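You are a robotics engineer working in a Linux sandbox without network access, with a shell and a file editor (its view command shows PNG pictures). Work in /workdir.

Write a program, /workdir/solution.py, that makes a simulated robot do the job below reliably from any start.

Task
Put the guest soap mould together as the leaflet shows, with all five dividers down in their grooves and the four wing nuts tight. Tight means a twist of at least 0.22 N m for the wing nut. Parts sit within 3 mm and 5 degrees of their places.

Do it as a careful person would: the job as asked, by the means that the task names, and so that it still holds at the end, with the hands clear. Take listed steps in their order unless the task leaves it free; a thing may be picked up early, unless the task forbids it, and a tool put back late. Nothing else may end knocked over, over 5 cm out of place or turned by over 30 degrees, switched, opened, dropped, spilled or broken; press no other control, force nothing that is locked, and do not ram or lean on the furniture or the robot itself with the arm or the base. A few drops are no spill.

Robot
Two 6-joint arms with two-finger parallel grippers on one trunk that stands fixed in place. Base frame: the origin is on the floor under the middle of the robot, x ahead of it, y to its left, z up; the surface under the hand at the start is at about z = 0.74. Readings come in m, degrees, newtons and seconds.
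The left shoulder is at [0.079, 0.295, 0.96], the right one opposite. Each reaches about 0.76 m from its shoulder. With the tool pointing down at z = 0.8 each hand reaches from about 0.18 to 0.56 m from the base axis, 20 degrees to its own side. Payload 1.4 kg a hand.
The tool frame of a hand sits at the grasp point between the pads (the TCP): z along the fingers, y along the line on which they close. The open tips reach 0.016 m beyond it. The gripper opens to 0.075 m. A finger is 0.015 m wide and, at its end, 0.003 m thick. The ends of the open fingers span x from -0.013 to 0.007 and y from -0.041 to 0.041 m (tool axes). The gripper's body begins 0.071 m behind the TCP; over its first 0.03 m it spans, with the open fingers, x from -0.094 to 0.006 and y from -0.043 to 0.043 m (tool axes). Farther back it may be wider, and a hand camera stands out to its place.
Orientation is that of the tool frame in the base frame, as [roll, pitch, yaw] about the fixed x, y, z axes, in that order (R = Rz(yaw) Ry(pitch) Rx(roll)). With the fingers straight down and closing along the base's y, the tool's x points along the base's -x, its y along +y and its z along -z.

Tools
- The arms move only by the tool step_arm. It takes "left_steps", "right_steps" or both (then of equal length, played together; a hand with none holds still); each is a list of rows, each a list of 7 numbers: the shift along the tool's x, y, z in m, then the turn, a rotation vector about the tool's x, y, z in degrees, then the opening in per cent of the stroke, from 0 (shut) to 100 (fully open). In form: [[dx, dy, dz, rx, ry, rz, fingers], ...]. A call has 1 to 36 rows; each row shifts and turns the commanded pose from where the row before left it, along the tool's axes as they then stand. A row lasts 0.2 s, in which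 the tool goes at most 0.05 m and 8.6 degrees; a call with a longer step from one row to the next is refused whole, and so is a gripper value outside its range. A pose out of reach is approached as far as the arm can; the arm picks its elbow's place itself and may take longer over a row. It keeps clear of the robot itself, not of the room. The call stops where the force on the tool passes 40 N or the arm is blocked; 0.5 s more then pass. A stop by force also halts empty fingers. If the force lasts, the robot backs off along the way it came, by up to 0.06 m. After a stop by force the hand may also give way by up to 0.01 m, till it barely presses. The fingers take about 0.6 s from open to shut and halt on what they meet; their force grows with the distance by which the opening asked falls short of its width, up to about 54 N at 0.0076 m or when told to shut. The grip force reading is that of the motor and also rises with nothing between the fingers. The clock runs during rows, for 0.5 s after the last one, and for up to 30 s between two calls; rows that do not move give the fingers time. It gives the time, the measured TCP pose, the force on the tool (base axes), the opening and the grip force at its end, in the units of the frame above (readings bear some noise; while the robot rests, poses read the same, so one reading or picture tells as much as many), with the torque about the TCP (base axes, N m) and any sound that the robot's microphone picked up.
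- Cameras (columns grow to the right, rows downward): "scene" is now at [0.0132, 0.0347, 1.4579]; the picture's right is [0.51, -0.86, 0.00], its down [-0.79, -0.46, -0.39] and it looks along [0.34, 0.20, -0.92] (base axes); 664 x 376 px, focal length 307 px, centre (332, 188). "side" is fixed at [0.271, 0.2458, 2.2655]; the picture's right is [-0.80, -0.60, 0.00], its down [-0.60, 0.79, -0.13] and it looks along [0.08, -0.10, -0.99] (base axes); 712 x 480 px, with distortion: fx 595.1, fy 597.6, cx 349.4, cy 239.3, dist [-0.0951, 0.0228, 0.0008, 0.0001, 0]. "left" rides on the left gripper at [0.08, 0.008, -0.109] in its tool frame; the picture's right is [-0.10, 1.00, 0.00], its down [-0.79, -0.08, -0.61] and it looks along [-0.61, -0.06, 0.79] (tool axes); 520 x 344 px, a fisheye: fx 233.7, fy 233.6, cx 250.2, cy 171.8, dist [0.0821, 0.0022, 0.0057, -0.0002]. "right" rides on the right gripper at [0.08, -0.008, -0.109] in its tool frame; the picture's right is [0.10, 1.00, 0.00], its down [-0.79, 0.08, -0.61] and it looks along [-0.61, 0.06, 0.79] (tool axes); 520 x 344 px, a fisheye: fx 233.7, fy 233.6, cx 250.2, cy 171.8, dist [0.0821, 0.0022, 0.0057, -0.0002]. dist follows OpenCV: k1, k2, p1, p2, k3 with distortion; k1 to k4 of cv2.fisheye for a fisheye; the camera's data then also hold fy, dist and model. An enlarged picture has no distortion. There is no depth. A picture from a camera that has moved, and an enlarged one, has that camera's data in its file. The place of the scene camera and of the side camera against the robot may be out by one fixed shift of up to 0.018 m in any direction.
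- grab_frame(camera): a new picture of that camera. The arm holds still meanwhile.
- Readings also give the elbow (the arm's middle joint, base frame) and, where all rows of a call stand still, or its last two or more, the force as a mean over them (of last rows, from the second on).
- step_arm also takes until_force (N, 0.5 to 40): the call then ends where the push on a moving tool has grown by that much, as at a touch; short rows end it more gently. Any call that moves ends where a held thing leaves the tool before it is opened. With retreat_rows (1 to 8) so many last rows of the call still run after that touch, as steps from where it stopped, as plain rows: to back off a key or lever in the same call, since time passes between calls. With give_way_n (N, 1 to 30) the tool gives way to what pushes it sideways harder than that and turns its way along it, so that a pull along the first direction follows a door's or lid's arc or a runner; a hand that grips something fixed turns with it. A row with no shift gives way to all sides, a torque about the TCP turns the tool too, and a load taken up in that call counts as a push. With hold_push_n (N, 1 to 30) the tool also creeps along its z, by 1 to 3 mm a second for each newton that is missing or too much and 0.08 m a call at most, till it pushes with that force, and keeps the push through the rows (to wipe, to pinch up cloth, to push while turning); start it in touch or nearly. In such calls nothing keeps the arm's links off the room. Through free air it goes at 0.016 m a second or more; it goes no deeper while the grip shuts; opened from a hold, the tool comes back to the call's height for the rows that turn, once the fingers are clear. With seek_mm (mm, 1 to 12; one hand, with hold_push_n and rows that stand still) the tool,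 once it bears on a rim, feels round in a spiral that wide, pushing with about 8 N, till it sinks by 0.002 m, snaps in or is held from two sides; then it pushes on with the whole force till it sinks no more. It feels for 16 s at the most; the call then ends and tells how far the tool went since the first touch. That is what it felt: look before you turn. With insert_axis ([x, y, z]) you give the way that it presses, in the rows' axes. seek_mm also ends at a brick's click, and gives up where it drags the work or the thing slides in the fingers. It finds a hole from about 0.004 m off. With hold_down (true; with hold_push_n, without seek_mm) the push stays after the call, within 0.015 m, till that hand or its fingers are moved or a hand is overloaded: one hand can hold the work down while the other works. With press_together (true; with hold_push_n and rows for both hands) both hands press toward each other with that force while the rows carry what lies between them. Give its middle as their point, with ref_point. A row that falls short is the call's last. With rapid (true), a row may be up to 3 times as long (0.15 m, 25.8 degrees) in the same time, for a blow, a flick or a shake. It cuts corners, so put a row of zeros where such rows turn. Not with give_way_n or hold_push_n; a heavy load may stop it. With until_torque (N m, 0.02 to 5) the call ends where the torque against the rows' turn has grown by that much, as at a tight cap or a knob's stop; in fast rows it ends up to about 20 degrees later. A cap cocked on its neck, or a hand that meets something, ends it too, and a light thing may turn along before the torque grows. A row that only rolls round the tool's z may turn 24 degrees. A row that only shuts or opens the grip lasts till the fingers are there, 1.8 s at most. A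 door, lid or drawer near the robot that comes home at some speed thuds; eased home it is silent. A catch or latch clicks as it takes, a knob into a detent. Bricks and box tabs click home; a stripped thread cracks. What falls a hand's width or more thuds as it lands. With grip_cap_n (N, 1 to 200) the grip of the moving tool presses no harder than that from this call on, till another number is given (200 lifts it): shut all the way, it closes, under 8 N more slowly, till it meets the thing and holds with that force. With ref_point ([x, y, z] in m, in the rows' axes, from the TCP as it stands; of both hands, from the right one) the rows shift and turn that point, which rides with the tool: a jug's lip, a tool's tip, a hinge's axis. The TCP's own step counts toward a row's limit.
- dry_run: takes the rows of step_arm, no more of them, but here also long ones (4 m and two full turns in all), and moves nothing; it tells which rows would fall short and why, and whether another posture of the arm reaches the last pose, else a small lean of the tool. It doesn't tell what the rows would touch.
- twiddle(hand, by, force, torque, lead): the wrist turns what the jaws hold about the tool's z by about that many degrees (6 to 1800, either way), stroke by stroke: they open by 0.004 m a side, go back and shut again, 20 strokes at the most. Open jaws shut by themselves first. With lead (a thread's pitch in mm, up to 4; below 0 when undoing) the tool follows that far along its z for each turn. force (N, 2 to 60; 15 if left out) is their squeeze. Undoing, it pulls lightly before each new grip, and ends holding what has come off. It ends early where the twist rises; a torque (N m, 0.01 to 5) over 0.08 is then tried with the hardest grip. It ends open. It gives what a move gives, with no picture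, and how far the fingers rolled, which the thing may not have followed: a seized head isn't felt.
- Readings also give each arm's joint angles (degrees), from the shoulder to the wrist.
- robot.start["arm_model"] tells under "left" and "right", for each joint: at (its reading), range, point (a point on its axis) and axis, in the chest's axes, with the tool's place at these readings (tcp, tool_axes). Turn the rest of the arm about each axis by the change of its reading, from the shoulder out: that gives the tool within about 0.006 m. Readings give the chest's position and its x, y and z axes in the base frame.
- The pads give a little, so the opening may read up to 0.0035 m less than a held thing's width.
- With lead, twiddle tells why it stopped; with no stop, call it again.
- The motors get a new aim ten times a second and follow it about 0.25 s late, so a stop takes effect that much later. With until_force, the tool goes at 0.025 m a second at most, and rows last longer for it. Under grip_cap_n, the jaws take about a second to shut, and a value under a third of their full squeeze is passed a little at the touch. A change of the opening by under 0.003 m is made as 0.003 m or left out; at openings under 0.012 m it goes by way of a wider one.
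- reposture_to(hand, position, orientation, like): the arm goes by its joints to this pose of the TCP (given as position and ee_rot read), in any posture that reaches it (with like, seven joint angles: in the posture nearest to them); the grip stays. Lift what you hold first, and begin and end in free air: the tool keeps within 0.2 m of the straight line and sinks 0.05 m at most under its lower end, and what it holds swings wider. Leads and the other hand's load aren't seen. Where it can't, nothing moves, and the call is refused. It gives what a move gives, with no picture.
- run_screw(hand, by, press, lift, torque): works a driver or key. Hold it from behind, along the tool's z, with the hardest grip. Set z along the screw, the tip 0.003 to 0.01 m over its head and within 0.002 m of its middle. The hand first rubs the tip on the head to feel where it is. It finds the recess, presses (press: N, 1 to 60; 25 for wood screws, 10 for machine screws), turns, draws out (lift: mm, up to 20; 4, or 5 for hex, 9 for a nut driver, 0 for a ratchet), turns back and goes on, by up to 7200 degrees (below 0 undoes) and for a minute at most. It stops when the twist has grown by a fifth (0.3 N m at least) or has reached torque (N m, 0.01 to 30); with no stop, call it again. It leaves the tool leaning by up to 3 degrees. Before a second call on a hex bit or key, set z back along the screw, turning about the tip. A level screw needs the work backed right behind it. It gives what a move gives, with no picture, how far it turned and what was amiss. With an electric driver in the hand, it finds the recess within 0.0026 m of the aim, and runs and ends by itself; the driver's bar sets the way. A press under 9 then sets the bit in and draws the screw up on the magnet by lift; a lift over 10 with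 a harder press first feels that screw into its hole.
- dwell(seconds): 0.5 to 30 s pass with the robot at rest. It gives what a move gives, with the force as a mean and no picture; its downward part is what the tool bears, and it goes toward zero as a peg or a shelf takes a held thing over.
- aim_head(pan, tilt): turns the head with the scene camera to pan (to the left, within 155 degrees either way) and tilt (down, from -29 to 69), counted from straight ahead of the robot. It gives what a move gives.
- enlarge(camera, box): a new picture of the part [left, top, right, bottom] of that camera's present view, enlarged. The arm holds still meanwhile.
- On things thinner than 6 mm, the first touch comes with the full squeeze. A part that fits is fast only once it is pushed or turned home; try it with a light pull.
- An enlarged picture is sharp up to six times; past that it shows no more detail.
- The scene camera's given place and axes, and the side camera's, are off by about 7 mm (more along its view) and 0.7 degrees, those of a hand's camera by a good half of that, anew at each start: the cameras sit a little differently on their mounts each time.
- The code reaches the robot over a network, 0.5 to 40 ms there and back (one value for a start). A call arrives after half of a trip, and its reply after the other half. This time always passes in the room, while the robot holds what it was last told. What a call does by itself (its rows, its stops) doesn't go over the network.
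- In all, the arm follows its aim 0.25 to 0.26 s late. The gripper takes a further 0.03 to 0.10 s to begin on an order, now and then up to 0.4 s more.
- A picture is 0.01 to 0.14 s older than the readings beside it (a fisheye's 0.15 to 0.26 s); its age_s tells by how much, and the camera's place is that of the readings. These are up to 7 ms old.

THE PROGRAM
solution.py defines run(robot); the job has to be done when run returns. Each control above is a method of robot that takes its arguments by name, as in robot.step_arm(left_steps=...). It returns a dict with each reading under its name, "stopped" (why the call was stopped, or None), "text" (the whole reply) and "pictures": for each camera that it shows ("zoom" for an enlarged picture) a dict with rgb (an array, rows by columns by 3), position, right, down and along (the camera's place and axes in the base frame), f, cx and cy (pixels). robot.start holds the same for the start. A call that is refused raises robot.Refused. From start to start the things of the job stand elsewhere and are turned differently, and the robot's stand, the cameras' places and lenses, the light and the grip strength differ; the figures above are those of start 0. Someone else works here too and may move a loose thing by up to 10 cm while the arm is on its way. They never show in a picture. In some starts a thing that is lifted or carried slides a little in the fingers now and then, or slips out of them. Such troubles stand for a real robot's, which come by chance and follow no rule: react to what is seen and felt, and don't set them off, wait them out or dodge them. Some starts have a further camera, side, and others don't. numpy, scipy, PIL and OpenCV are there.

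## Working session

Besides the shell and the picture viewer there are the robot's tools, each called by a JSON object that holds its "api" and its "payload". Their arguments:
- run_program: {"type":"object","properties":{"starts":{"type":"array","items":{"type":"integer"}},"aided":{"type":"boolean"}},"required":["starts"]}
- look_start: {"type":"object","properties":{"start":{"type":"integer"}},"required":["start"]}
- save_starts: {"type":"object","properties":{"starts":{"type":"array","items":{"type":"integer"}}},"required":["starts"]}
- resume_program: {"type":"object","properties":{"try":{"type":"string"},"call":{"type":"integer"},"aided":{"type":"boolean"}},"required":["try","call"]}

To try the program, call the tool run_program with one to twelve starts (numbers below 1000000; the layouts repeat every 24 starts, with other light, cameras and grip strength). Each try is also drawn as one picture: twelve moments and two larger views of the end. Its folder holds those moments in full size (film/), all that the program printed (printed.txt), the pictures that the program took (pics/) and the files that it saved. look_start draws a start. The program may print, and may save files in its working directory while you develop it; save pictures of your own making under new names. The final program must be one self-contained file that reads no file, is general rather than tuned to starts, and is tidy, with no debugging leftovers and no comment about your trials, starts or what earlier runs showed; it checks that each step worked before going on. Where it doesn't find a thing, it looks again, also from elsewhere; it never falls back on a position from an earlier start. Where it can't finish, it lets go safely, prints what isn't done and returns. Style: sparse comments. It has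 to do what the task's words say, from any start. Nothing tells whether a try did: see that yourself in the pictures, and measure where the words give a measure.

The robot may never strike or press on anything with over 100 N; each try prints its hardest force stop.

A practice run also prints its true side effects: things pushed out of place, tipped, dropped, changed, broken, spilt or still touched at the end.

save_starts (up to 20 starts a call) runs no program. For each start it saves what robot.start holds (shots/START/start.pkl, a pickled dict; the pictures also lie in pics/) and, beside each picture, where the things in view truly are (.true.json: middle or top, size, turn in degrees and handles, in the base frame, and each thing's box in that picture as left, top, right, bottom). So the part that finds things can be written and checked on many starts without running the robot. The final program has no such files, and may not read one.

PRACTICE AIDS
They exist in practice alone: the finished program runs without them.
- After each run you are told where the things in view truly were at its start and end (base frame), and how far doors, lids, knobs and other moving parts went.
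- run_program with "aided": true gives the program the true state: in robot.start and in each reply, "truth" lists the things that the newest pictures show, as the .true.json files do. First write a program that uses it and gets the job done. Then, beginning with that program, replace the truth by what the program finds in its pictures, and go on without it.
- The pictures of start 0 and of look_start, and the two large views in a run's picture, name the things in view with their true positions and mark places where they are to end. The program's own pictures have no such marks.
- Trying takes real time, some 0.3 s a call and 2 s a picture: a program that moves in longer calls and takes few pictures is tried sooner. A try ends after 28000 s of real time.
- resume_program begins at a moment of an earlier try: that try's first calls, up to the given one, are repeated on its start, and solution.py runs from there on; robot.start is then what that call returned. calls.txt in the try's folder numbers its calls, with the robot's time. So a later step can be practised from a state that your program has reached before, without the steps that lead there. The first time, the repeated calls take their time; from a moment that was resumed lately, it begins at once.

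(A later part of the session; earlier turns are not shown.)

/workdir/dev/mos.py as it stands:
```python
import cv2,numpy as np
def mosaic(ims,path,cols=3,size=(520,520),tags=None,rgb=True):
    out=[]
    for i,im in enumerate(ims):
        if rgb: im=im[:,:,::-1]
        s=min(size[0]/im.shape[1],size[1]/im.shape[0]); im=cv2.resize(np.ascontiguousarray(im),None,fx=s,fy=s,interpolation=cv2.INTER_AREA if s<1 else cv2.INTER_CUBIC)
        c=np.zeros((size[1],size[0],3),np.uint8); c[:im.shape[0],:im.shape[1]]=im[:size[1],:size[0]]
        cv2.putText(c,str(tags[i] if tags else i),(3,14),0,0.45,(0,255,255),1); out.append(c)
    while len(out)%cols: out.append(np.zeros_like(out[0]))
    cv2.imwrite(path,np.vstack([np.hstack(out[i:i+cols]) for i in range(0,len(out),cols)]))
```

View /workdir/pics/a.png

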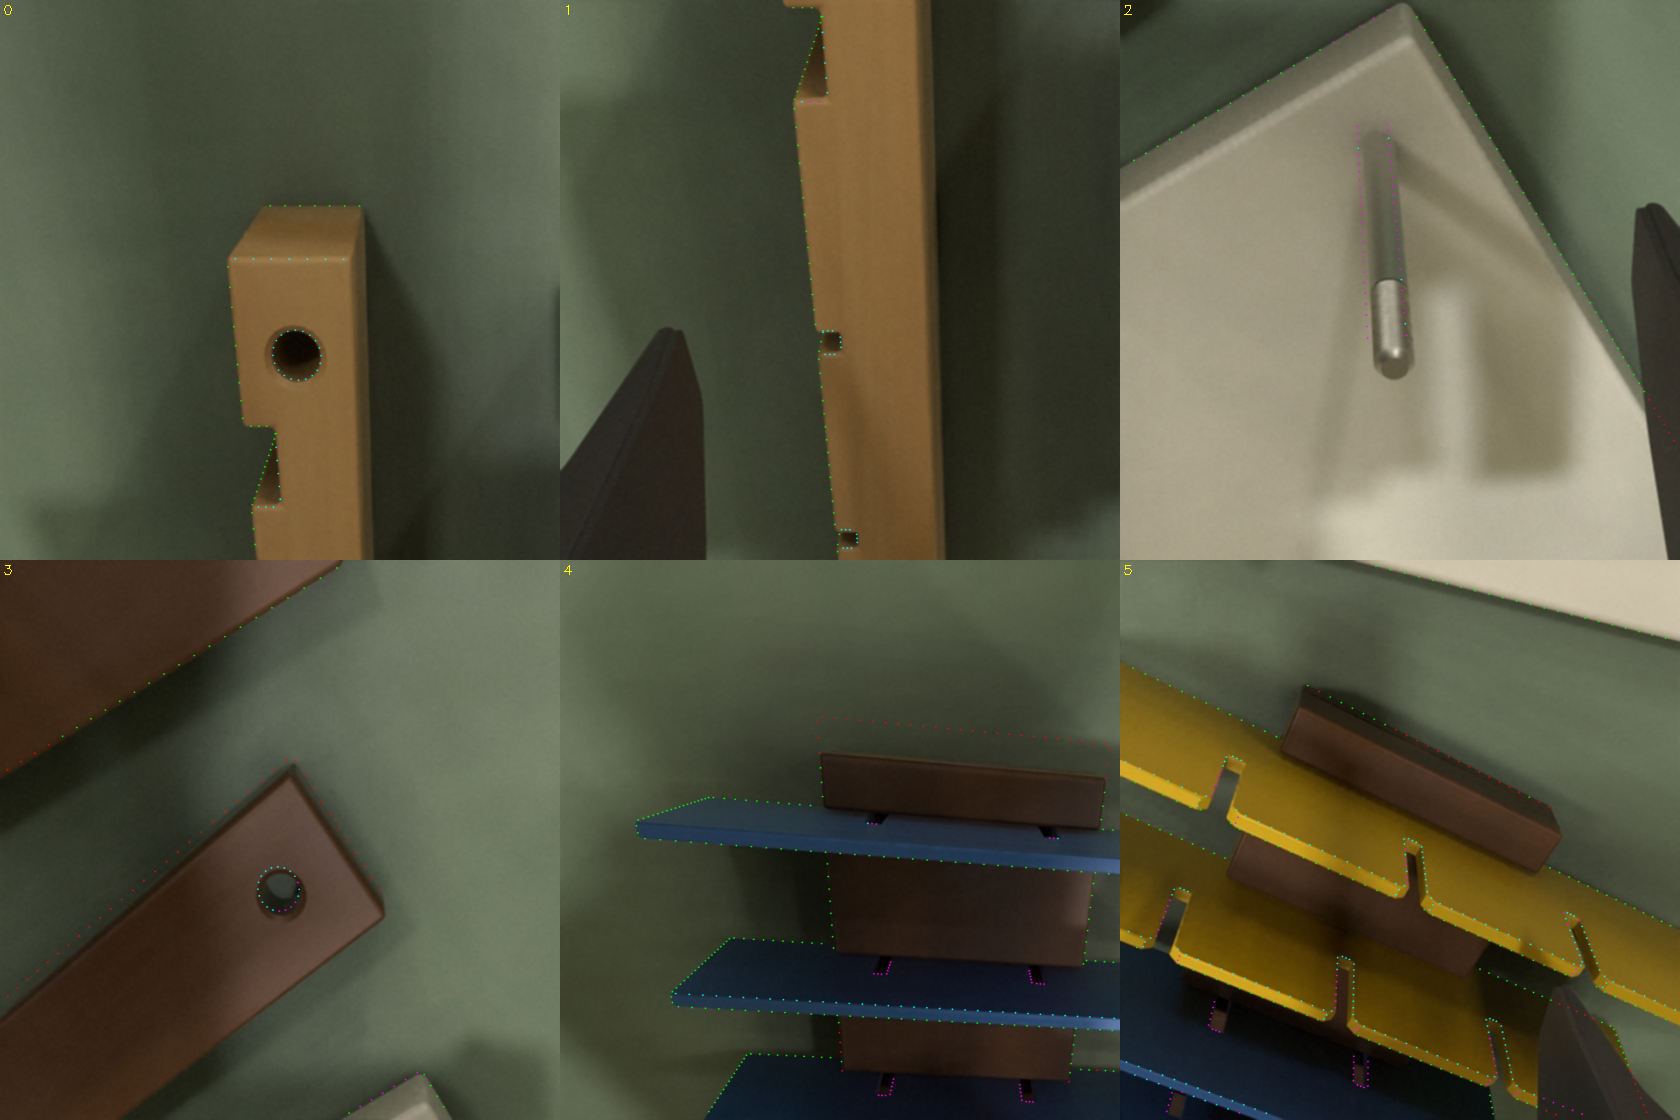

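```bash
cd /workdir; ls -la . src dev data; cat src/a_base.py src/b_shapes.py
```

```text
.:
total 44
drwxr-xr-x  9 agent agent 4096 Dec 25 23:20 .
drwxr-xr-x 22 root  root  4096 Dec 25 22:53 ..
drwxr-xr-x  2 agent agent 4096 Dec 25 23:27 data
drwxr-xr-x  3 agent agent 4096 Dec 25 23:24 dev
drwxr-xr-x  2 agent agent 4096 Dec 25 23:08 pics
drwxr-xr-x 23 agent agent 4096 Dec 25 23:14 runs
drwxr-xr-x 26 agent agent 4096 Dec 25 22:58 shots
-rw-r--r--  1 agent agent 1485 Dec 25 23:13 solution.py
drwxr-xr-x  2 agent agent 4096 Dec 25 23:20 src
drwxr-xr-x  3 agent agent 4096 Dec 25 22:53 start0

data:
total 164056
drwxr-xr-x 2 agent agent     4096 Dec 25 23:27 .
drwxr-xr-x 9 agent agent     4096 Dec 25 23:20 ..
-rw-r--r-- 1 agent agent     1203 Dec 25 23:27 D.json
-rw-r--r-- 1 agent agent   352493 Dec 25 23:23 handfits.pkl
-rw-r--r-- 1 agent agent 33374422 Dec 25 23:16 survey0.pkl
-rw-r--r-- 1 agent agent  7497155 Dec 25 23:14 survey1.pkl
-rw-r--r-- 1 agent agent  7497146 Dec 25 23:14 survey10.pkl
-rw-r--r-- 1 agent agent  7497147 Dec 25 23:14 survey11.pkl
-rw-r--r-- 1 agent agent 33374080 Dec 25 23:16 survey2.pkl
-rw-r--r-- 1 agent agent  7497142 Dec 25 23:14 survey3.pkl
-rw-r--r-- 1 agent agent 33374095 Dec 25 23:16 survey4.pkl
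-rw-r--r-- 1 agent agent  7497143 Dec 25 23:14 survey5.pkl
-rw-r--r-- 1 agent agent  7497128 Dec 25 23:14 survey6.pkl
-rw-r--r-- 1 agent agent  7497144 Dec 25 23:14 survey7.pkl
-rw-r--r-- 1 agent agent  7497145 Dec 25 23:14 survey8.pkl
-rw-r--r-- 1 agent agent  7497154 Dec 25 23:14 survey9.pkl

dev:
total 52
drwxr-xr-x 3 agent agent 4096 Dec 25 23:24 .
drwxr-xr-x 9 agent agent 4096 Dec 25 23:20 ..
drwxr-xr-x 2 agent agent 4096 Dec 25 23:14 __pycache__
-rw-r--r-- 1 agent agent  519 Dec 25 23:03 an1.py
-rw-r--r-- 1 agent agent  919 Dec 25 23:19 col.py
-rw-r--r-- 1 agent agent 4112 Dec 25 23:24 dims.py
-rw-r--r-- 1 agent agent 3321 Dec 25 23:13 kin.py
-rw-r--r-- 1 agent agent 2046 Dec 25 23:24 lib.py
-rw-r--r-- 1 agent agent  675 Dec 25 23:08 mos.py
-rw-r--r-- 1 agent agent  578 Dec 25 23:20 t1.py
-rw-r--r-- 1 agent agent 1883 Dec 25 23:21 t2.py
-rw-r--r-- 1 agent agent 1229 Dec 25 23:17 top.py

src:
total 36
drwxr-xr-x 2 agent agent  4096 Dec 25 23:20 .
drwxr-xr-x 9 agent agent  4096 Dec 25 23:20 ..
-rw-r--r-- 1 agent agent  1601 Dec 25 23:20 a_base.py
-rw-r--r-- 1 agent agent  7071 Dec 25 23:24 b_shapes.py
-rw-r--r-- 1 agent agent 14781 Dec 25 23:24 c_vision.py
"""Assembles the guest soap mould with both arms, guided by model fits to the camera pictures."""
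import cv2
import numpy as np
from scipy.spatial import ConvexHull
from scipy.spatial.transform import Rotation

MM = 0.001
DEG = np.pi / 180
TABLE = 0.74
HANDS = ("left", "right")
UP = np.array([0.0, 0.0, 1.0])


class Trouble(Exception):
    pass


# ---------------------------------------------------------------- geometry

def rot(v):
    return cv2.Rodrigues(np.asarray(v, float))[0]


def rotvec(R):
    return Rotation.from_matrix(R).as_rotvec()


def pose(R=None, p=None):
    T = np.eye(4)
    if R is not None:
        T[:3, :3] = R
    if p is not None:
        T[:3, 3] = p
    return T


def shift(x=0.0, y=0.0, z=0.0):
    return pose(p=(x, y, z))


def turn(x=0.0, y=0.0, z=0.0):
    return pose(rot((x, y, z)))


def flat(x, y, yaw, z=TABLE):
    return pose(rot((0, 0, yaw)), (x, y, z))


def inv(T):
    return pose(T[:3, :3].T, -T[:3, :3].T @ T[:3, 3])


def apply(T, X):
    return np.asarray(X, float) @ T[:3, :3].T + T[:3, 3]


def twist(v):
    return pose(rot(v[3:]), v[:3])


def untwist(T):
    return np.r_[T[:3, 3], rotvec(T[:3, :3])]


def yaw_of(T):
    return np.arctan2(T[1, 0], T[0, 0])


def wrap(a, period=2 * np.pi):
    return (a + period / 2) % period - period / 2


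def unit(v):
    return v / np.maximum(np.linalg.norm(v, axis=-1, keepdims=True), 1e-12)


def nearest_rotation(M):
    u, _, v = np.linalg.svd(M)
    return u @ v


def sigmas(*v):
    """Three lengths in mm and three angles in degrees."""
    return np.array(v, float) * ([MM] * 3 + [DEG] * 3)


# ---------------------------------------------------------------- shapes

GREEN, GREY, WOOD, BROWN, YELLOW, BLUE, OTHER, WHITE, BLACK, STEEL = range(10)
PLAIN, HOLE, ROD = range(3)

PLATE = 12 * MM
WALL_H = 42 * MM
STUD_X, STUD_Y, STUD_TOP = 110 * MM, 72 * MM, 87 * MM
CELL_X, CELL_Y, END_X = 43 * MM, 21.5 * MM, 91 * MM
D = dict(hole=3.65 * MM, sink=4.5 * MM, wide=13 * MM, wide_d=5 * MM, slot=4.2 * MM, slot_d=4 * MM, r=0.7 * MM,
         LL=244 * MM, LW=18 * MM, SL=135 * MM, SW=12 * MM, BL=172 * MM, BW=30 * MM, BH=15 * MM, bhole=3.65 * MM,
         DL=177 * MM, DS=133 * MM, DT=3 * MM, DH=50 * MM, cut=4.2 * MM, cutz=25 * MM, ch=2 * MM, PL=244 * MM, PW=176 * MM, PH=12*MM, WH=42*MM, SX=110*MM, SY=72*MM, CX=43*MM, CY=21.5*MM, EX=91*MM, HX=110*MM, HY=0.0, BX=72*MM, DCX=43*MM, DCY=21.5*MM, RL=175*MM, RW=70*MM, RH=20*MM,
         pr=1 * MM, stud=3 * MM, br=0.7 * MM, dr=0.2 * MM)


class Solid:
    """A convex body."""

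    def __init__(self, corners):
        self.corners = np.array(corners, float)
        self.planes = np.unique(ConvexHull(self.corners).equations.round(7), axis=0)

    def blocks(self, eye, X, inset):
        start = self.planes[:, :3] @ eye + self.planes[:, 3] + inset
        rate = (X - eye) @ self.planes[:, :3].T
        with np.errstate(divide="ignore", invalid="ignore"):
            t = -start / rate
        enter = np.where(rate < 0, t, 0.0).max(1)
        leave = np.where(rate >= 0, t, 1.0).min(1)
        return np.maximum(enter, 0) < np.minimum(leave, 1)

    def distance(self, X):
        return (X @ self.planes[:, :3].T + self.planes[:, 3]).max(-1)


def box(x0, x1, y0, y1, z0, z1):
    return Solid([(x, y, z) for x in (x0, x1) for y in (y0, y1) for z in (z0, z1)])


class Shape:
    """Points along a part's edges, each with its direction and the normals of the two faces that meet there."""

    def __init__(self, name, colour, size):
        self.name, self.colour, self.size = name, colour, np.array(size)
        self.rows = np.zeros((0, 15))
        self.solids = []

    def add(self, P, along, a, b, radius, kind=PLAIN, colour=None):
        n = len(P)
        tail = [radius, kind, self.colour if colour is None else colour]
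        self.rows = np.vstack([self.rows, np.hstack([P] + [np.broadcast_to(v, (n, 3)) for v in (along, a, b, tail)])])

    def edge(self, p, q, a, b, radius, kind=PLAIN, colour=None):
        p, q = np.array(p, float), np.array(q, float)
        length = np.linalg.norm(q - p)
        n = int(length / 0.0031) + (2 if length > 0.0035 else 1)
        trim = min(0.3 * length, 0.0012)
        s = np.linspace(trim, length - trim, n) / length if n > 1 else np.array([0.5])
        self.add(p + s[:, None] * (q - p), (q - p) / length, a, b, radius, kind, colour)

    def prism(self, outline, lo, hi, radius, frame=np.eye(3)):
        """An anticlockwise outline, drawn out along the third of the frame's axes."""
        pts = np.array(outline, float) @ frame[:2]
        w = frame[2]
        steps = unit(np.roll(pts, -1, 0) - pts)
        normals = np.cross(steps, np.cross(frame[0], frame[1]))
        for i, p in enumerate(pts):
            q = pts[(i + 1) % len(pts)]
            self.edge(p + hi * w, q + hi * w, w, normals[i], radius)
            self.edge(p + lo * w, q + lo * w, -w, normals[i], radius)
            if normals[i - 1] @ steps[i] < 0:
                self.edge(p + lo * w, p + hi * w, normals[i - 1], normals[i], radius)

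    def ring(self, x, y, z, radius, kind=HOLE, colour=None, n=20):
        t = np.arange(n) * 2 * np.pi / n
        out = np.c_[np.cos(t), np.sin(t), np.zeros(n)]
        self.add(radius * out + (x, y, z), np.cross(UP, out), UP, -out if kind == HOLE else out, 0.0, kind, colour)

    def rod(self, x, y, z0, z1, radius):
        for side in (1, -1):
            self.edge((x, y, z0), (x, y, z1), (side, 0, 0), (0, 0, 0), radius, ROD, STEEL)

    def block(self):
        (l, w, h) = self.size
        return box(-l / 2, l / 2, -w / 2, w / 2, 0, h)


def rectangle(l, w):
    return [(-l / 2, -w / 2), (l / 2, -w / 2), (l / 2, w / 2), (-l / 2, w / 2)]


def wall(name, length, width, grooves):
    """The grooves (middle, width, depth) are on the +y side."""
    s = Shape(name, WOOD, (length, width, D['WH']))
    outline = rectangle(length, width)[:3]
    y = width / 2
    right = length / 2
    for x, w, d in sorted(grooves, reverse=True):
        outline += [(x + w / 2, y), (x + w / 2, y - d), (x - w / 2, y - d), (x - w / 2, y)]
        s.solids.append(box(x + w / 2, right, -y, y, 0, D['WH']))
        right = x - w / 2
    s.solids += [box(-length / 2, right, -y, y, 0, D['WH']),
                 box(-length / 2, length / 2, -y, y - max(g[2] for g in grooves), 0, D['WH'])]
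    s.prism(outline + [(-length / 2, y)], 0, D['WH'], D['r'])
    return s


def long_wall():
    s = wall("long wall", D['LL'], D['LW'], [(k * D['CX'], D['slot'], D['slot_d']) for k in (-1, 0, 1)]
             + [(k * D['EX'], D['wide'], D['wide_d']) for k in (-1, 1)])
    for k in (-1, 1):
        s.ring(k * D['HX'], D['HY'], D['WH'] - (D['sink'] - D['hole']), D['hole'])
    return s


def short_wall():
    return wall("short wall", D['SL'], D['SW'], [(k * D['CY'], D['slot'], D['slot_d']) for k in (-1, 1)])


def divider(name, colour, length, cuts, from_top):
    h, t, w, c = D['DH'], D['DT'] / 2, D['cut'] / 2, D['ch']
    s = Shape(name, colour, (length, 2 * t, h))
    outline = [(-length / 2, 0), (length / 2, 0), (length / 2, h)]
    z = D['cutz']
    for x in sorted(cuts, reverse=True):
        outline += [(x + w + c, h), (x + w, h - c), (x + w, z), (x - w, z), (x - w, h - c), (x - w - c, h)]
    outline.append((-length / 2, h))
    if not from_top:
        outline = [(x, h - z) for x, z in outline[::-1]]
    s.prism(outline, -t, t, D['dr'], np.array([(1.0, 0, 0), (0, 0, 1), (0, 1, 0)]))
    s.solids.append(s.block())
    return s


def clamp_bar():
    s = Shape("clamp bar", BROWN, (D['BL'], D['BW'], D['BH']))
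    s.prism(rectangle(*s.size[:2]), 0, s.size[2], D['br'])
    for k in (-1, 1):
        s.ring(k * D['BX'], 0, s.size[2] - 0.8 * MM, D['bhole'])
    s.solids.append(s.block())
    return s


def mould_base():
    s = Shape("base", WHITE, (D['PL'], D['PW'], D['PH']))
    s.prism(rectangle(*s.size[:2]), 0, D['PH'], D['pr'])
    s.solids.append(s.block())
    for x in (-D['SX'], D['SX']):
        for y in (-D['SY'], D['SY']):
            s.rod(x, y, PLATE + 3 * MM, STUD_TOP - 2 * MM, D['stud'])
            s.solids.append(box(x - 2.6 * MM, x + 2.6 * MM, y - 2.6 * MM, y + 2.6 * MM, PLATE, STUD_TOP))
    return s


def divider_rack():
    s = Shape("rack", BROWN, (D['RW'], D['RL'], D['RH']))
    s.prism(rectangle(*s.size[:2]), 0, s.size[2], D['br'])
    s.solids.append(s.block())
    return s


def make_shapes():
    return dict(base=mould_base(), long=long_wall(), short=short_wall(), bar=clamp_bar(), rack=divider_rack(),
                yellow=divider("long divider", YELLOW, D['DL'], (-D['DCX'], 0, D['DCX']), True),
                blue=divider("short divider", BLUE, D['DS'], (-D['DCY'], D['DCY']), False))
```

```bash
cd /workdir; cat src/c_vision.py; cat dev/kin.py; cat dev/lib.py; cat data/D.json
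```

```text
# ---------------------------------------------------------------- pictures

# Hues as (log red/green, log blue/green), counted from the table's hue: class, two ends of a line, spread.
HUES = [(GREEN, (-0.01, 0.02), (0.02, -0.06), 0.04), (GREY, (0.11, 0.14), (0.20, -0.08), 0.045),
        (WOOD, (0.29, -0.24), (0.58, -0.95), 0.075), (BROWN, (0.32, 0.03), (0.55, -0.27), 0.055),
        (YELLOW, (0.30, -1.05), (0.42, -2.6), 0.10), (BLUE, (-0.08, 0.36), (-0.65, 0.85), 0.10),
        (OTHER, (0.38, 0.16), (0.9, 0.45), 0.04), (OTHER, (-0.25, -0.25), (-0.9, -0.75), 0.08),
        (OTHER, (0.25, 0.5), (0.8, 1.2), 0.08)]


def hue_table():
    a, b = np.meshgrid(np.arange(-100, 101) / 100, np.arange(-280, 131) / 100, indexing="ij")
    X = np.dstack([a, b])
    table = np.zeros(a.shape + (OTHER + 1,))
    for kind, p, q, spread in HUES:
        p, d = np.array(p), np.subtract(q, p)
        along = np.clip((X - p) @ d / (d @ d), 0, 1)
        table[..., kind] += (1 + np.sum((X - p - along[..., None] * d) ** 2, -1) / (4 * spread ** 2)) ** -4.0
    table[..., OTHER] += 1e-4
    return (table / table.sum(-1, keepdims=True)).astype(np.float32)


HUE_TABLE = hue_table()


def log_colour(rgb):
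    v = np.log(rgb + 4.0)
    return v[..., 0] - v[..., 1], v[..., 2] - v[..., 1], v[..., 1]


class Picture:
    def __init__(self, shot, hue=None):
        self.rgb = cv2.GaussianBlur(shot["rgb"].astype(np.float32), (0, 0), 0.7)
        self.size = np.array(self.rgb.shape[1::-1])
        self.focal = np.array([shot["f"], shot.get("fy", shot["f"])])
        self.centre = np.array([shot["cx"], shot["cy"]]) - PIXEL_ORIGIN
        self.fisheye = shot["dist"] if shot.get("model") == "fisheye" else None
        self.given = pose(nearest_rotation(np.array([shot["right"], shot["down"], shot["along"]]).T), shot["position"])
        self.find_table(hue)

    def find_table(self, hue):
        """The table's hue and brightness set the white balance."""
        a, b, light = (v.ravel() for v in log_colour(cv2.resize(self.rgb, None, fx=0.25, fy=0.25, interpolation=cv2.INTER_AREA)))
        lit = light > 3.4
        if hue is None:
            count = np.histogram2d(a[lit], b[lit], bins=(50, 70), range=((-0.35, 0.15), (-0.55, 0.15)))[0]
            count = cv2.GaussianBlur(count, (0, 0), 1.5)
            peaks = np.argwhere((count == cv2.dilate(count, np.ones((5, 5)))) & (count > 0.12 * count.max()))
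            hue = peaks[0] / 100 + (-0.345, -0.545) if len(peaks) else np.array([-0.12, -0.2])
        near = lit & (np.hypot(a - hue[0], (b - hue[1]) / 1.5) < 0.045)
        self.hue = np.array([np.median(a[near]), np.median(b[near])]) if near.mean() > 0.03 else hue
        self.light = np.median(light[near]) if near.mean() > 0.03 else np.percentile(light, 60) - 0.3

    def classify(self, rgb):
        a, b, light = log_colour(rgb)
        i = np.clip((a - self.hue[0]) * 100 + 100.5, 0, 200).astype(int)
        j = np.clip((b - self.hue[1]) * 100 + 280.5, 0, 410).astype(int)
        p = HUE_TABLE[i, j]
        light = light - self.light
        white = p[..., GREY] * np.clip((light + 0.35) / 0.3, 0, 1)
        black = (p[..., GREY] + 0.5 * p[..., OTHER]) * np.clip((-0.3 - light) / 0.3, 0, 1)
        return np.concatenate([p, np.stack([white, black, np.ones_like(white)], -1)], -1)

    def project(self, X):
        """Pixels of points given in the camera's frame."""
        if self.fisheye is None:
            return X[..., :2] / np.maximum(X[..., 2:], 1e-4) * self.focal + self.centre
        r = np.maximum(np.hypot(X[..., 0], X[..., 1]), 1e-9)
        t = np.arctan2(r, X[..., 2])
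        bent = t * np.polyval(np.r_[self.fisheye[::-1], 1.0], np.minimum(t * t, 2.0))
        return X[..., :2] * (bent / r)[..., None] * self.focal + self.centre

    def inside(self, uv, margin=0):
        ok = np.all((uv >= margin) & (uv <= self.size - 1 - margin), -1)
        if self.fisheye is not None:
            ok &= np.linalg.norm((uv - self.centre) / self.focal, axis=-1) < 1.12
        return ok

    def sample(self, uv):
        uv = uv.astype(np.float32)
        return cv2.remap(self.rgb, uv[..., 0], uv[..., 1], cv2.INTER_LINEAR, borderMode=cv2.BORDER_REPLICATE)


PIXEL_ORIGIN = 0.5


# ---------------------------------------------------------------- model fitting

class Node:
    """A frame or a part, placed relative to its parent, with a belief about where it is."""

    def __init__(self, T, shape=None, parent=None):
        self.T, self.shape, self.parent = T, shape, parent

    @property
    def world(self):
        return self.T if self.parent is None else self.parent.world @ self.T

    def chain(self):
        return [self] + ([] if self.parent is None else self.parent.chain())

    def attach(self, parent):
        T = self.world
        self.parent, self.T = parent, T if parent is None else inv(parent.world) @ T


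class View:
    """Pictures taken from one place; `hiding` are (frame, solid) pairs that are in the way but are not fitted."""

    def __init__(self, camera, pictures, hiding=()):
        self.camera, self.pictures, self.hiding = camera, pictures, list(hiding)


def visible_edges(part, view, others):
    """The part's edge points that the camera sees: place, outward direction (part's frame), kind and colour."""
    rows = part.shape.rows
    eye = apply(inv(part.world), view.camera.world[:3, 3])
    P, along, a, b = rows[:, :3], rows[:, 3:6], rows[:, 6:9], rows[:, 9:12]
    radius, kind = rows[:, 12:13], rows[:, 13]
    sight = unit(eye - P)
    fa, fb = np.sum(a * sight, 1), np.sum(b * sight, 1)
    out = unit(np.cross(along, sight))
    rod, hole = kind == ROD, kind == HOLE
    out *= np.where(rod, a[:, 0], np.sign(np.sum(out * np.where(hole[:, None], b, a + b), 1)))[:, None]
    rim = np.minimum(fa, fb) < 0.02
    bisector = unit(a + b)
    axis = P - radius * bisector / np.maximum(np.sum(bisector * a, 1, keepdims=True), 0.5)
    X = np.where(rod[:, None], P + radius * out, axis + radius * np.where(rim[:, None], out, bisector))
    keep = np.where(hole, fa > 0.3, rod | (np.maximum(fa, fb) > 0.06) & (rim | (np.minimum(fa, fb) > 0.15)))
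    keep &= np.abs(np.sum(along * sight, 1)) < 0.96
    index = np.flatnonzero(keep)
    world = apply(part.world, X[index])
    alike = np.zeros(len(index), bool)
    seen = np.ones(len(index), bool)
    eye = view.camera.world[:3, 3]
    beyond = world + 0.12 * unit(world - eye) + 0.001 * out[index] @ part.world[:3, :3].T
    for other in others:
        T = inv(other.world)
        local, far, e = apply(T, world), apply(T, beyond), apply(T, eye)
        for solid in other.shape.solids:
            seen &= ~solid.blocks(e, local, 0.35 * MM if other is part else -0.3 * MM) | (other is part) & (kind[index] != PLAIN)
            if other.shape.colour == part.shape.colour:
                alike |= solid.blocks(e, far, 0.0)
    for frame, solid in view.hiding:
        T = inv(frame.world)
        seen &= ~solid.blocks(apply(T, eye), apply(T, world), -1.0 * MM)
    index, alike = index[seen], alike[seen]
    return dict(X=X[index], along=along[index], out=out[index], rim=rim[index] & ~alike & (kind[index] == PLAIN),
                kind=kind[index], colour=rows[index, 14].astype(int), index=index)


def find_edges(picture, T, edges, reach):
    """Looks across each edge point for the nearest likely edge of the picture, within about `reach` metres."""
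    X = apply(T, edges["X"])
    uv = picture.project(X)
    tangent = unit(picture.project(X + 1e-4 * edges["along"] @ T[:3, :3].T) - uv)
    normal = np.c_[-tangent[:, 1], tangent[:, 0]]
    scale = np.sum((picture.project(X + 1e-4 * edges["out"] @ T[:3, :3].T) - uv) * normal, 1) / 1e-4
    normal *= np.sign(scale)[:, None]
    scale = np.abs(scale)
    index = np.flatnonzero(picture.inside(uv, 4) & (X[:, 2] > 0.02))
    if not len(index):
        return None
    uv, tangent, normal, scale = uv[index], tangent[index], normal[index], scale[index]
    spread = np.clip(reach * scale, 1.0, 30)
    half = int(np.ceil(2 * spread.max())) + 4
    s = np.arange(-half, half + 1.0)
    line = uv[:, None] + s[None, :, None] * normal[:, None]
    width = np.clip(0.0004 * scale, 0.7, 3)[:, None, None] * tangent[:, None]
    rgb = sum(picture.sample(line + k * width) for k in (-1, 0, 1)) / 3
    slope = np.linalg.norm(rgb[:, 2:] - rgb[:, :-2], axis=2)
    contrast = (slope / (np.linalg.norm(rgb[:, 1:-1], axis=2) + 25))[:, 2:-2]
    classes = picture.classify(rgb)
    colour = edges["colour"][index, None]
    own = np.take_along_axis(classes, colour[..., None], 2)[..., 0]
    own = own + (colour == YELLOW) * 0.4 * classes[..., WOOD] + (colour == BROWN) * 0.3 * classes[..., WOOD]
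    inner = np.maximum.reduce([own[:, :-6], own[:, 1:-5], own[:, 2:-4]])
    outer = np.minimum(own[:, 6:], own[:, 5:-1])
    darker = rgb[:, 5:-1].sum(2) < rgb[:, 1:-5].sum(2)
    rim, kind = edges["rim"][index, None], edges["kind"][index, None]
    fits = np.where(rim, inner * (1 - 0.92 * outer), np.where(kind == HOLE, inner * darker, 0.5 * np.minimum(inner, np.maximum(outer, 0.2))))
    s = s[3:-3]
    peak = (slope[:, 2:-2] >= slope[:, 1:-3]) & (slope[:, 2:-2] > slope[:, 3:-1]) & picture.inside(line[:, 3:-3], 1)
    worth = peak * fits * np.clip((contrast - 0.015) / 0.08, 0, 1)
    score = worth * (0.6 + contrast) * np.exp(-0.5 * (s / spread[:, None]) ** 2) * (np.abs(s) <= 2 * spread[:, None] + 0.5)
    best = score.argmax(1)
    k = np.arange(len(best))
    lo, mid, hi = (slope[k, best + i] for i in (1, 2, 3))
    offset = s[best] + np.clip(0.5 * (lo - hi) / np.minimum(lo - 2 * mid + hi, -1e-6), -0.5, 0.5)
    return dict(index=index, normal=normal, scale=scale, uv=uv + offset[:, None] * normal,
                worth=np.where(score[k, best] > 0, worth[k, best], 0.0))


class Fit:
    """Moves the loose nodes until the parts' edges lie on those in the views.

    `loose` maps a node to its sigmas, or to (sigmas, expected pose).
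    """

    def __init__(self, views, parts, loose, scenery=(), reaches=(4, 2, 1, 0.5)):
        self.nodes = list(loose)
        self.priors = [v if isinstance(v, tuple) else (v, n.T.copy()) for n, v in loose.items()]
        others = list(parts) + [p for p in scenery if p not in parts]
        edges = None
        for i, reach in enumerate(reaches):
            if i % 2 == 0:
                edges = [(view, part, visible_edges(part, view, others)) for view in views for part in parts]
            self.matches = []
            for view, part, e in edges:
                for picture in view.pictures:
                    m = find_edges(picture, inv(view.camera.world) @ part.world, e, reach * MM)
                    if m is not None:
                        m.update(view=view, part=part, picture=picture, X=e["X"][m["index"]], rim=e["rim"][m["index"]],
                                 kind=e["kind"][m["index"]], row=e["index"][m["index"]])
                        self.matches.append(m)
            for narrow in (1.0, 0.5, 0.3):
                self.step(reach * MM * narrow)

    def step(self, tolerance):
        n = 6 * len(self.nodes)
        H, g = np.zeros((n, n)), np.zeros(n)
        for m in self.matches:
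            camera, picture = m["view"].camera, m["picture"]
            world = apply(m["part"].world, m["X"])
            X = apply(inv(camera.world), world)
            uv = picture.project(X)
            error = np.sum((uv - m["uv"]) * m["normal"], 1)
            slope = np.stack([np.sum((picture.project(X + 1e-5 * e) - uv) * m["normal"], 1) / 1e-5 for e in np.eye(3)], 1)
            slope = slope @ camera.world[:3, :3].T
            noise = np.hypot(0.35, m["scale"] * np.where(m["rim"], 0.10, 0.25) * MM)
            weight = m["worth"] / (1 + (error / np.hypot(noise, tolerance * m["scale"])) ** 2) ** 2 / noise ** 2 / 6
            J = np.zeros((len(X), n))
            for sign, chain in ((1, m["part"].chain()), (-1, camera.chain())):
                for node in chain:
                    if node in self.nodes:
                        k = 6 * self.nodes.index(node)
                        local = slope @ node.world[:3, :3]
                        J[:, k:k + 6] += sign * np.hstack([local, np.cross(apply(inv(node.world), world), local)])
            H += J.T @ (J * weight[:, None])
            g += J.T @ (weight * error)
            m.update(error=error, J=J, weight=weight, slope=slope)
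        for k, (node, (sigma, expected)) in enumerate(zip(self.nodes, self.priors)):
            k = slice(6 * k, 6 * k + 6)
            A = np.kron(np.eye(2), expected[:3, :3].T @ node.T[:3, :3]) / np.maximum(sigma, 1e-6)[:, None]
            H[k, k] += A.T @ A
            g[k] += A.T @ (untwist(inv(expected) @ node.T) / np.maximum(sigma, 1e-6))
        self.cov = np.linalg.inv(H)
        for node, d in zip(self.nodes, (-self.cov @ g).reshape(-1, 6)):
            node.T = node.T @ twist(d)

    def support(self, part, rims=True):
        """The share of the part's visible edge points that lie on an edge of the picture, and how many do."""
        hits = [((m["worth"] > 0.15) & (np.abs(m["error"]) < np.hypot(0.8, 0.5 * MM * m["scale"])))[m["rim"] | (not rims)]
                for m in self.matches if m["part"] is part]
        hits = np.concatenate(hits) if hits else np.zeros(0)
        return (hits.mean() if len(hits) else 0.0), int(hits.sum())

    def doubt(self, node):
        k = 6 * self.nodes.index(node)
        return np.sqrt(np.diag(self.cov)[k:k + 6])


def swing_onto(view, parts, node, span=7 * DEG):
    """Turns `node` about the camera so that the parts' outlines meet their colours in the first picture."""
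    picture, Tc = view.pictures[0], view.camera.world
    maps = cv2.GaussianBlur(picture.classify(picture.rgb), (0, 0), 2.0)
    X, sign, colour = [], [], []
    for part in parts:
        e = visible_edges(part, view, parts)
        for side in (-1, 1):
            X.append(apply(inv(Tc) @ part.world, e["X"] + side * 0.003 * e["out"])[e["rim"]][::3])
            colour.append(e["colour"][e["rim"]][::3])
            sign.append(np.full(len(X[-1]), -side))
    X, sign, colour = np.vstack(X), np.concatenate(sign), np.concatenate(colour)
    keep = picture.inside(picture.project(X), 10)
    X, sign, colour = X[keep], sign[keep], colour[keep]
    best = np.zeros(3)
    for half, n, rolls in ((span, 17, 5), (span / 6, 7, 5)):
        steps = np.linspace(-half, half, n)
        turns = best + np.array([(a, b, c) for a in steps for b in steps for c in np.linspace(-half, half, rolls) * 0.7])
        uv = picture.project(X @ Rotation.from_rotvec(turns).as_matrix())
        u, v = np.clip(uv + 0.5, 0, picture.size - 1).astype(int).transpose(2, 0, 1)
        best = turns[np.argmax((maps[v, u, colour] * sign).sum(1))]
    node.T = Tc @ pose(rot(best)) @ inv(Tc) @ node.T
import numpy as np
from scipy.spatial.transform import Rotation as Rot
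import cv2
def rotv(v): return cv2.Rodrigues(np.asarray(v,float))[0]
def logr(R): return Rot.from_matrix(R).as_rotvec()
def pose(R=None,p=None):
    T=np.eye(4)
    if R is not None: T[:3,:3]=R
    if p is not None: T[:3,3]=p
    return T
def inv(T): return pose(T[:3,:3].T,-T[:3,:3].T@T[:3,3])
def ortho(R):
    u,_,v=np.linalg.svd(R); return u@v
def read_pose(r,h): return pose(Rot.from_euler('xyz',r[h+'_ee_rot'],degrees=True).as_matrix(),r[h+'_position'])
J=[0,1,3,4,5,6]
class Kin:
    def __init__(s,start,h):
        m=start['arm_model'][h]
        s.q0=np.radians(np.array(m['at'])[J]); s.lim=np.radians(np.array(m['range'])[J])
        c=np.array(start['chest position'])
        s.pt=np.array(m['point'])[J]+c; a=np.array(m['axis'])[J]; s.ax=a/np.linalg.norm(a,axis=1)[:,None]
        s.T0=pose(ortho(np.array(m['tool_axes']).T),np.array(m['tcp'])+c)
    def fk(s,q,jac=False):
        T=np.eye(4); A=[];P=[]
        for i in range(6):
            A.append(T[:3,:3]@s.ax[i]);P.append(T[:3,:3]@s.pt[i]+T[:3,3])
            R=rotv(s.ax[i]*(q[i]-s.q0[i])); T=T@pose(R,s.pt[i]-R@s.pt[i])
        T=T@s.T0
        if not jac: return T
        A=np.array(A);P=np.array(P)
        return T,np.vstack([np.cross(A,T[:3,3]-P).T,A.T]),P
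    def ik(s,T,q,n=40):
        q=np.array(q,float)
        for _ in range(n):
            F,Jm,_=s.fk(q,True)
            e=np.r_[T[:3,3]-F[:3,3],logr(T[:3,:3]@F[:3,:3].T)]
            if np.abs(e).max()<1e-6: break
            d=np.linalg.solve(Jm.T@Jm+1e-5*np.eye(6),Jm.T@e)
            q+=d*min(1,0.4/np.abs(d).max())
        return q
def qread(r,h): return np.radians(np.array(r[h+'_joint angles'])[J])
def row(A,B,g):
    D=inv(A)@B
    return [*map(float,D[:3,3]),*map(float,np.degrees(logr(D[:3,:3]))),float(g)]
def downR(yaw): return rotv([0,0,yaw])@np.diag([-1.,1,-1])
class SimpleArm:
    def __init__(s,robot,h):
        s.r=robot;s.h=h;s.K=Kin(robot.start,h);s.cmd=read_pose(robot.start,h);s.q=s.K.ik(s.cmd,qread(robot.start,h));s.g=100;s.last=robot.start
    def go(s,T,**k):
        D=inv(s.cmd)@T; w=logr(D[:3,:3]); n=int(max(1,np.ceil(np.linalg.norm(D[:3,3])/0.03),np.ceil(np.degrees(np.linalg.norm(w))/6)))
        Ts=[s.cmd@pose(rotv(w*(i+1)/n),D[:3,3]*(i+1)/n) for i in range(n)]
        return s.rows(Ts,**k)
    def rows(s,Ts,**k):
        for i in range(0,len(Ts),36):
            rows=[]
            for T in Ts[i:i+36]: rows.append(row(s.cmd,T,s.g)); s.cmd=T
            s.last=s.r.step_arm(**{s.h+'_steps':rows},**k)
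        return s.last
def project(p,X):
    R=np.array([p['right'],p['down'],p['along']]); c=(np.atleast_2d(X)-p['position'])@R.T
    if p.get('model')=='fisheye':
        r=np.hypot(c[:,0],c[:,1]); t=np.arctan2(r,c[:,2]); k=p['dist']; td=t*(1+k[0]*t**2+k[1]*t**4+k[2]*t**6+k[3]*t**8)
        return np.c_[p['f']*td*c[:,0]/r+p['cx'],p['fy']*td*c[:,1]/r+p['cy']]
    return np.c_[p['f']*c[:,0]/c[:,2]+p['cx'],p['f']*c[:,1]/c[:,2]+p['cy']]
def goq(A,q1):
    q0=A.K.ik(A.cmd,qread(A.last,A.h)); n=1
    while True:
        Ts=[A.K.fk(q0+(q1-q0)*(i+1)/n) for i in range(n)]
        Ds=[inv(a)@b for a,b in zip([A.cmd]+Ts,Ts)]
        if all(np.linalg.norm(D[:3,3])<0.04 and np.linalg.norm(logr(D[:3,:3]))<np.radians(8) for D in Ds): break
        n+=1
    return A.rows(Ts)
import glob,pickle,json,sys,os,time
for _f in sorted(glob.glob('/workdir/src/*.py')): exec(compile(open(_f).read(),_f,'exec'))
sys.path.insert(0,'/workdir/dev')
from mos import mosaic
np.set_printoptions(precision=2,suppress=True,linewidth=200)
def truth(s):
    T={}
    for f in glob.glob(f'/workdir/shots/{s%24}/pics/*.true.json'):
        for t in json.load(open(f))['things']: T[(t['name'],tuple(t['centre']))]=t
    return [T[k] for k in sorted(T)]
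KEY={'mould base':'base','long mould wall':'long','short mould wall':'short','clamp bar':'bar','long divider':'yellow','short divider':'blue','wing nut':'nut'}
def true_parts(things,S):
    out=[]
    for t in things:
        k=KEY[t['name']]
        if k in S: out.append(Node(flat(*t['centre'][:2],t['yaw']*DEG,t['foot_top_z'][0]),S[k]))
    return out
def draw(fit,picture,z=2):
    im=cv2.resize(np.clip(picture.rgb,0,255).astype(np.uint8),None,fx=z,fy=z,interpolation=cv2.INTER_CUBIC)
    for m in fit.matches:
        if m['picture'] is not picture: continue
        uv=picture.project(apply(inv(m['view'].camera.world)@m['part'].world,m['X']))
        ok=(m['worth']>0.15)&(np.abs(m['error'])<np.hypot(0.8,0.5*MM*m['scale']))
        for p,o,r in zip(uv,ok,m['rim']):
            cv2.circle(im,tuple(int(v) for v in ((p+0.5)*z-0.5)*16),16,((0,255,0) if r else (0,255,255)) if o else ((255,0,0) if r else (255,0,255)),-1,cv2.LINE_AA,4)
    return im
PAL=np.array([(0,90,0),(120,120,120),(255,170,80),(130,40,20),(255,255,0),(0,80,255),(255,0,255),(255,255,255),(0,0,0),(0,0,0)],np.float32)
def classmap(p):
    c=p.classify(p.rgb).copy(); c[...,GREY]-=c[...,WHITE]+c[...,BLACK]; c[...,STEEL]=0
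    return np.clip(c@PAL,0,255).astype(np.uint8)
def add_rack(parts,S):
    dv=[p for p in parts if 'divider' in p.shape.name]
    c=np.mean([p.T[:3,3] for p in dv],0); parts.append(Node(flat(c[0],c[1],yaw_of(dv[0].T)),S['rack'])); return parts
def group_shots(o):
    G=[]
    for tag,r,p in o:
        if p.get('model')=='fisheye': G.append([p])
        else: G[-1].append(p)
    return G
{"hole": 0.0036654732549003155, "sink": 0.0045000000000000005, "wide": 0.013245431607760958, "wide_d": 0.004899795647828347, "slot": 0.004384794906875851, "slot_d": 0.003831346516885274, "r": 0.0003208158030799831, "LL": 0.244, "LW": 0.018016958806716353, "SL": 0.13504543187346837, "SW": 0.011804590084338918, "BL": 0.17311238655256203, "BW": 0.03065596800489255, "BH": 0.015044435408974398, "bhole": 0.003974941771006733, "DL": 0.17722314102810996, "DS": 0.13281909373329565, "DT": 0.0032375572626663937, "DH": 0.0504454434608643, "cut": 0.004385079741324634, "cutz": 0.024404670571067693, "ch": 0.0017413119009567913, "PL": 0.2457442120404348, "PW": 0.17575353764876026, "PH": 0.01595597273501959, "WH": 0.0419598306544394, "SX": 0.11010470082761985, "SY": 0.07224430703480801, "CX": 0.043299643385718393, "CY": 0.021574833644944735, "EX": 0.09114380493309528, "HX": 0.10834740186368372, "HY": -0.00010265164472362468, "BX": 0.07220778086934232, "DCX": 0.04327444303143408, "DCY": 0.021661728429202255, "RL": 0.17595283348635954, "RW": 0.0705223768031935, "RH": 0.019228340145413657, "pr": 0.0023670295568957627, "stud": 0.002889925419404731, "br": 0.0023824293856746083, "dr": 0.0003518937893800613}
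```

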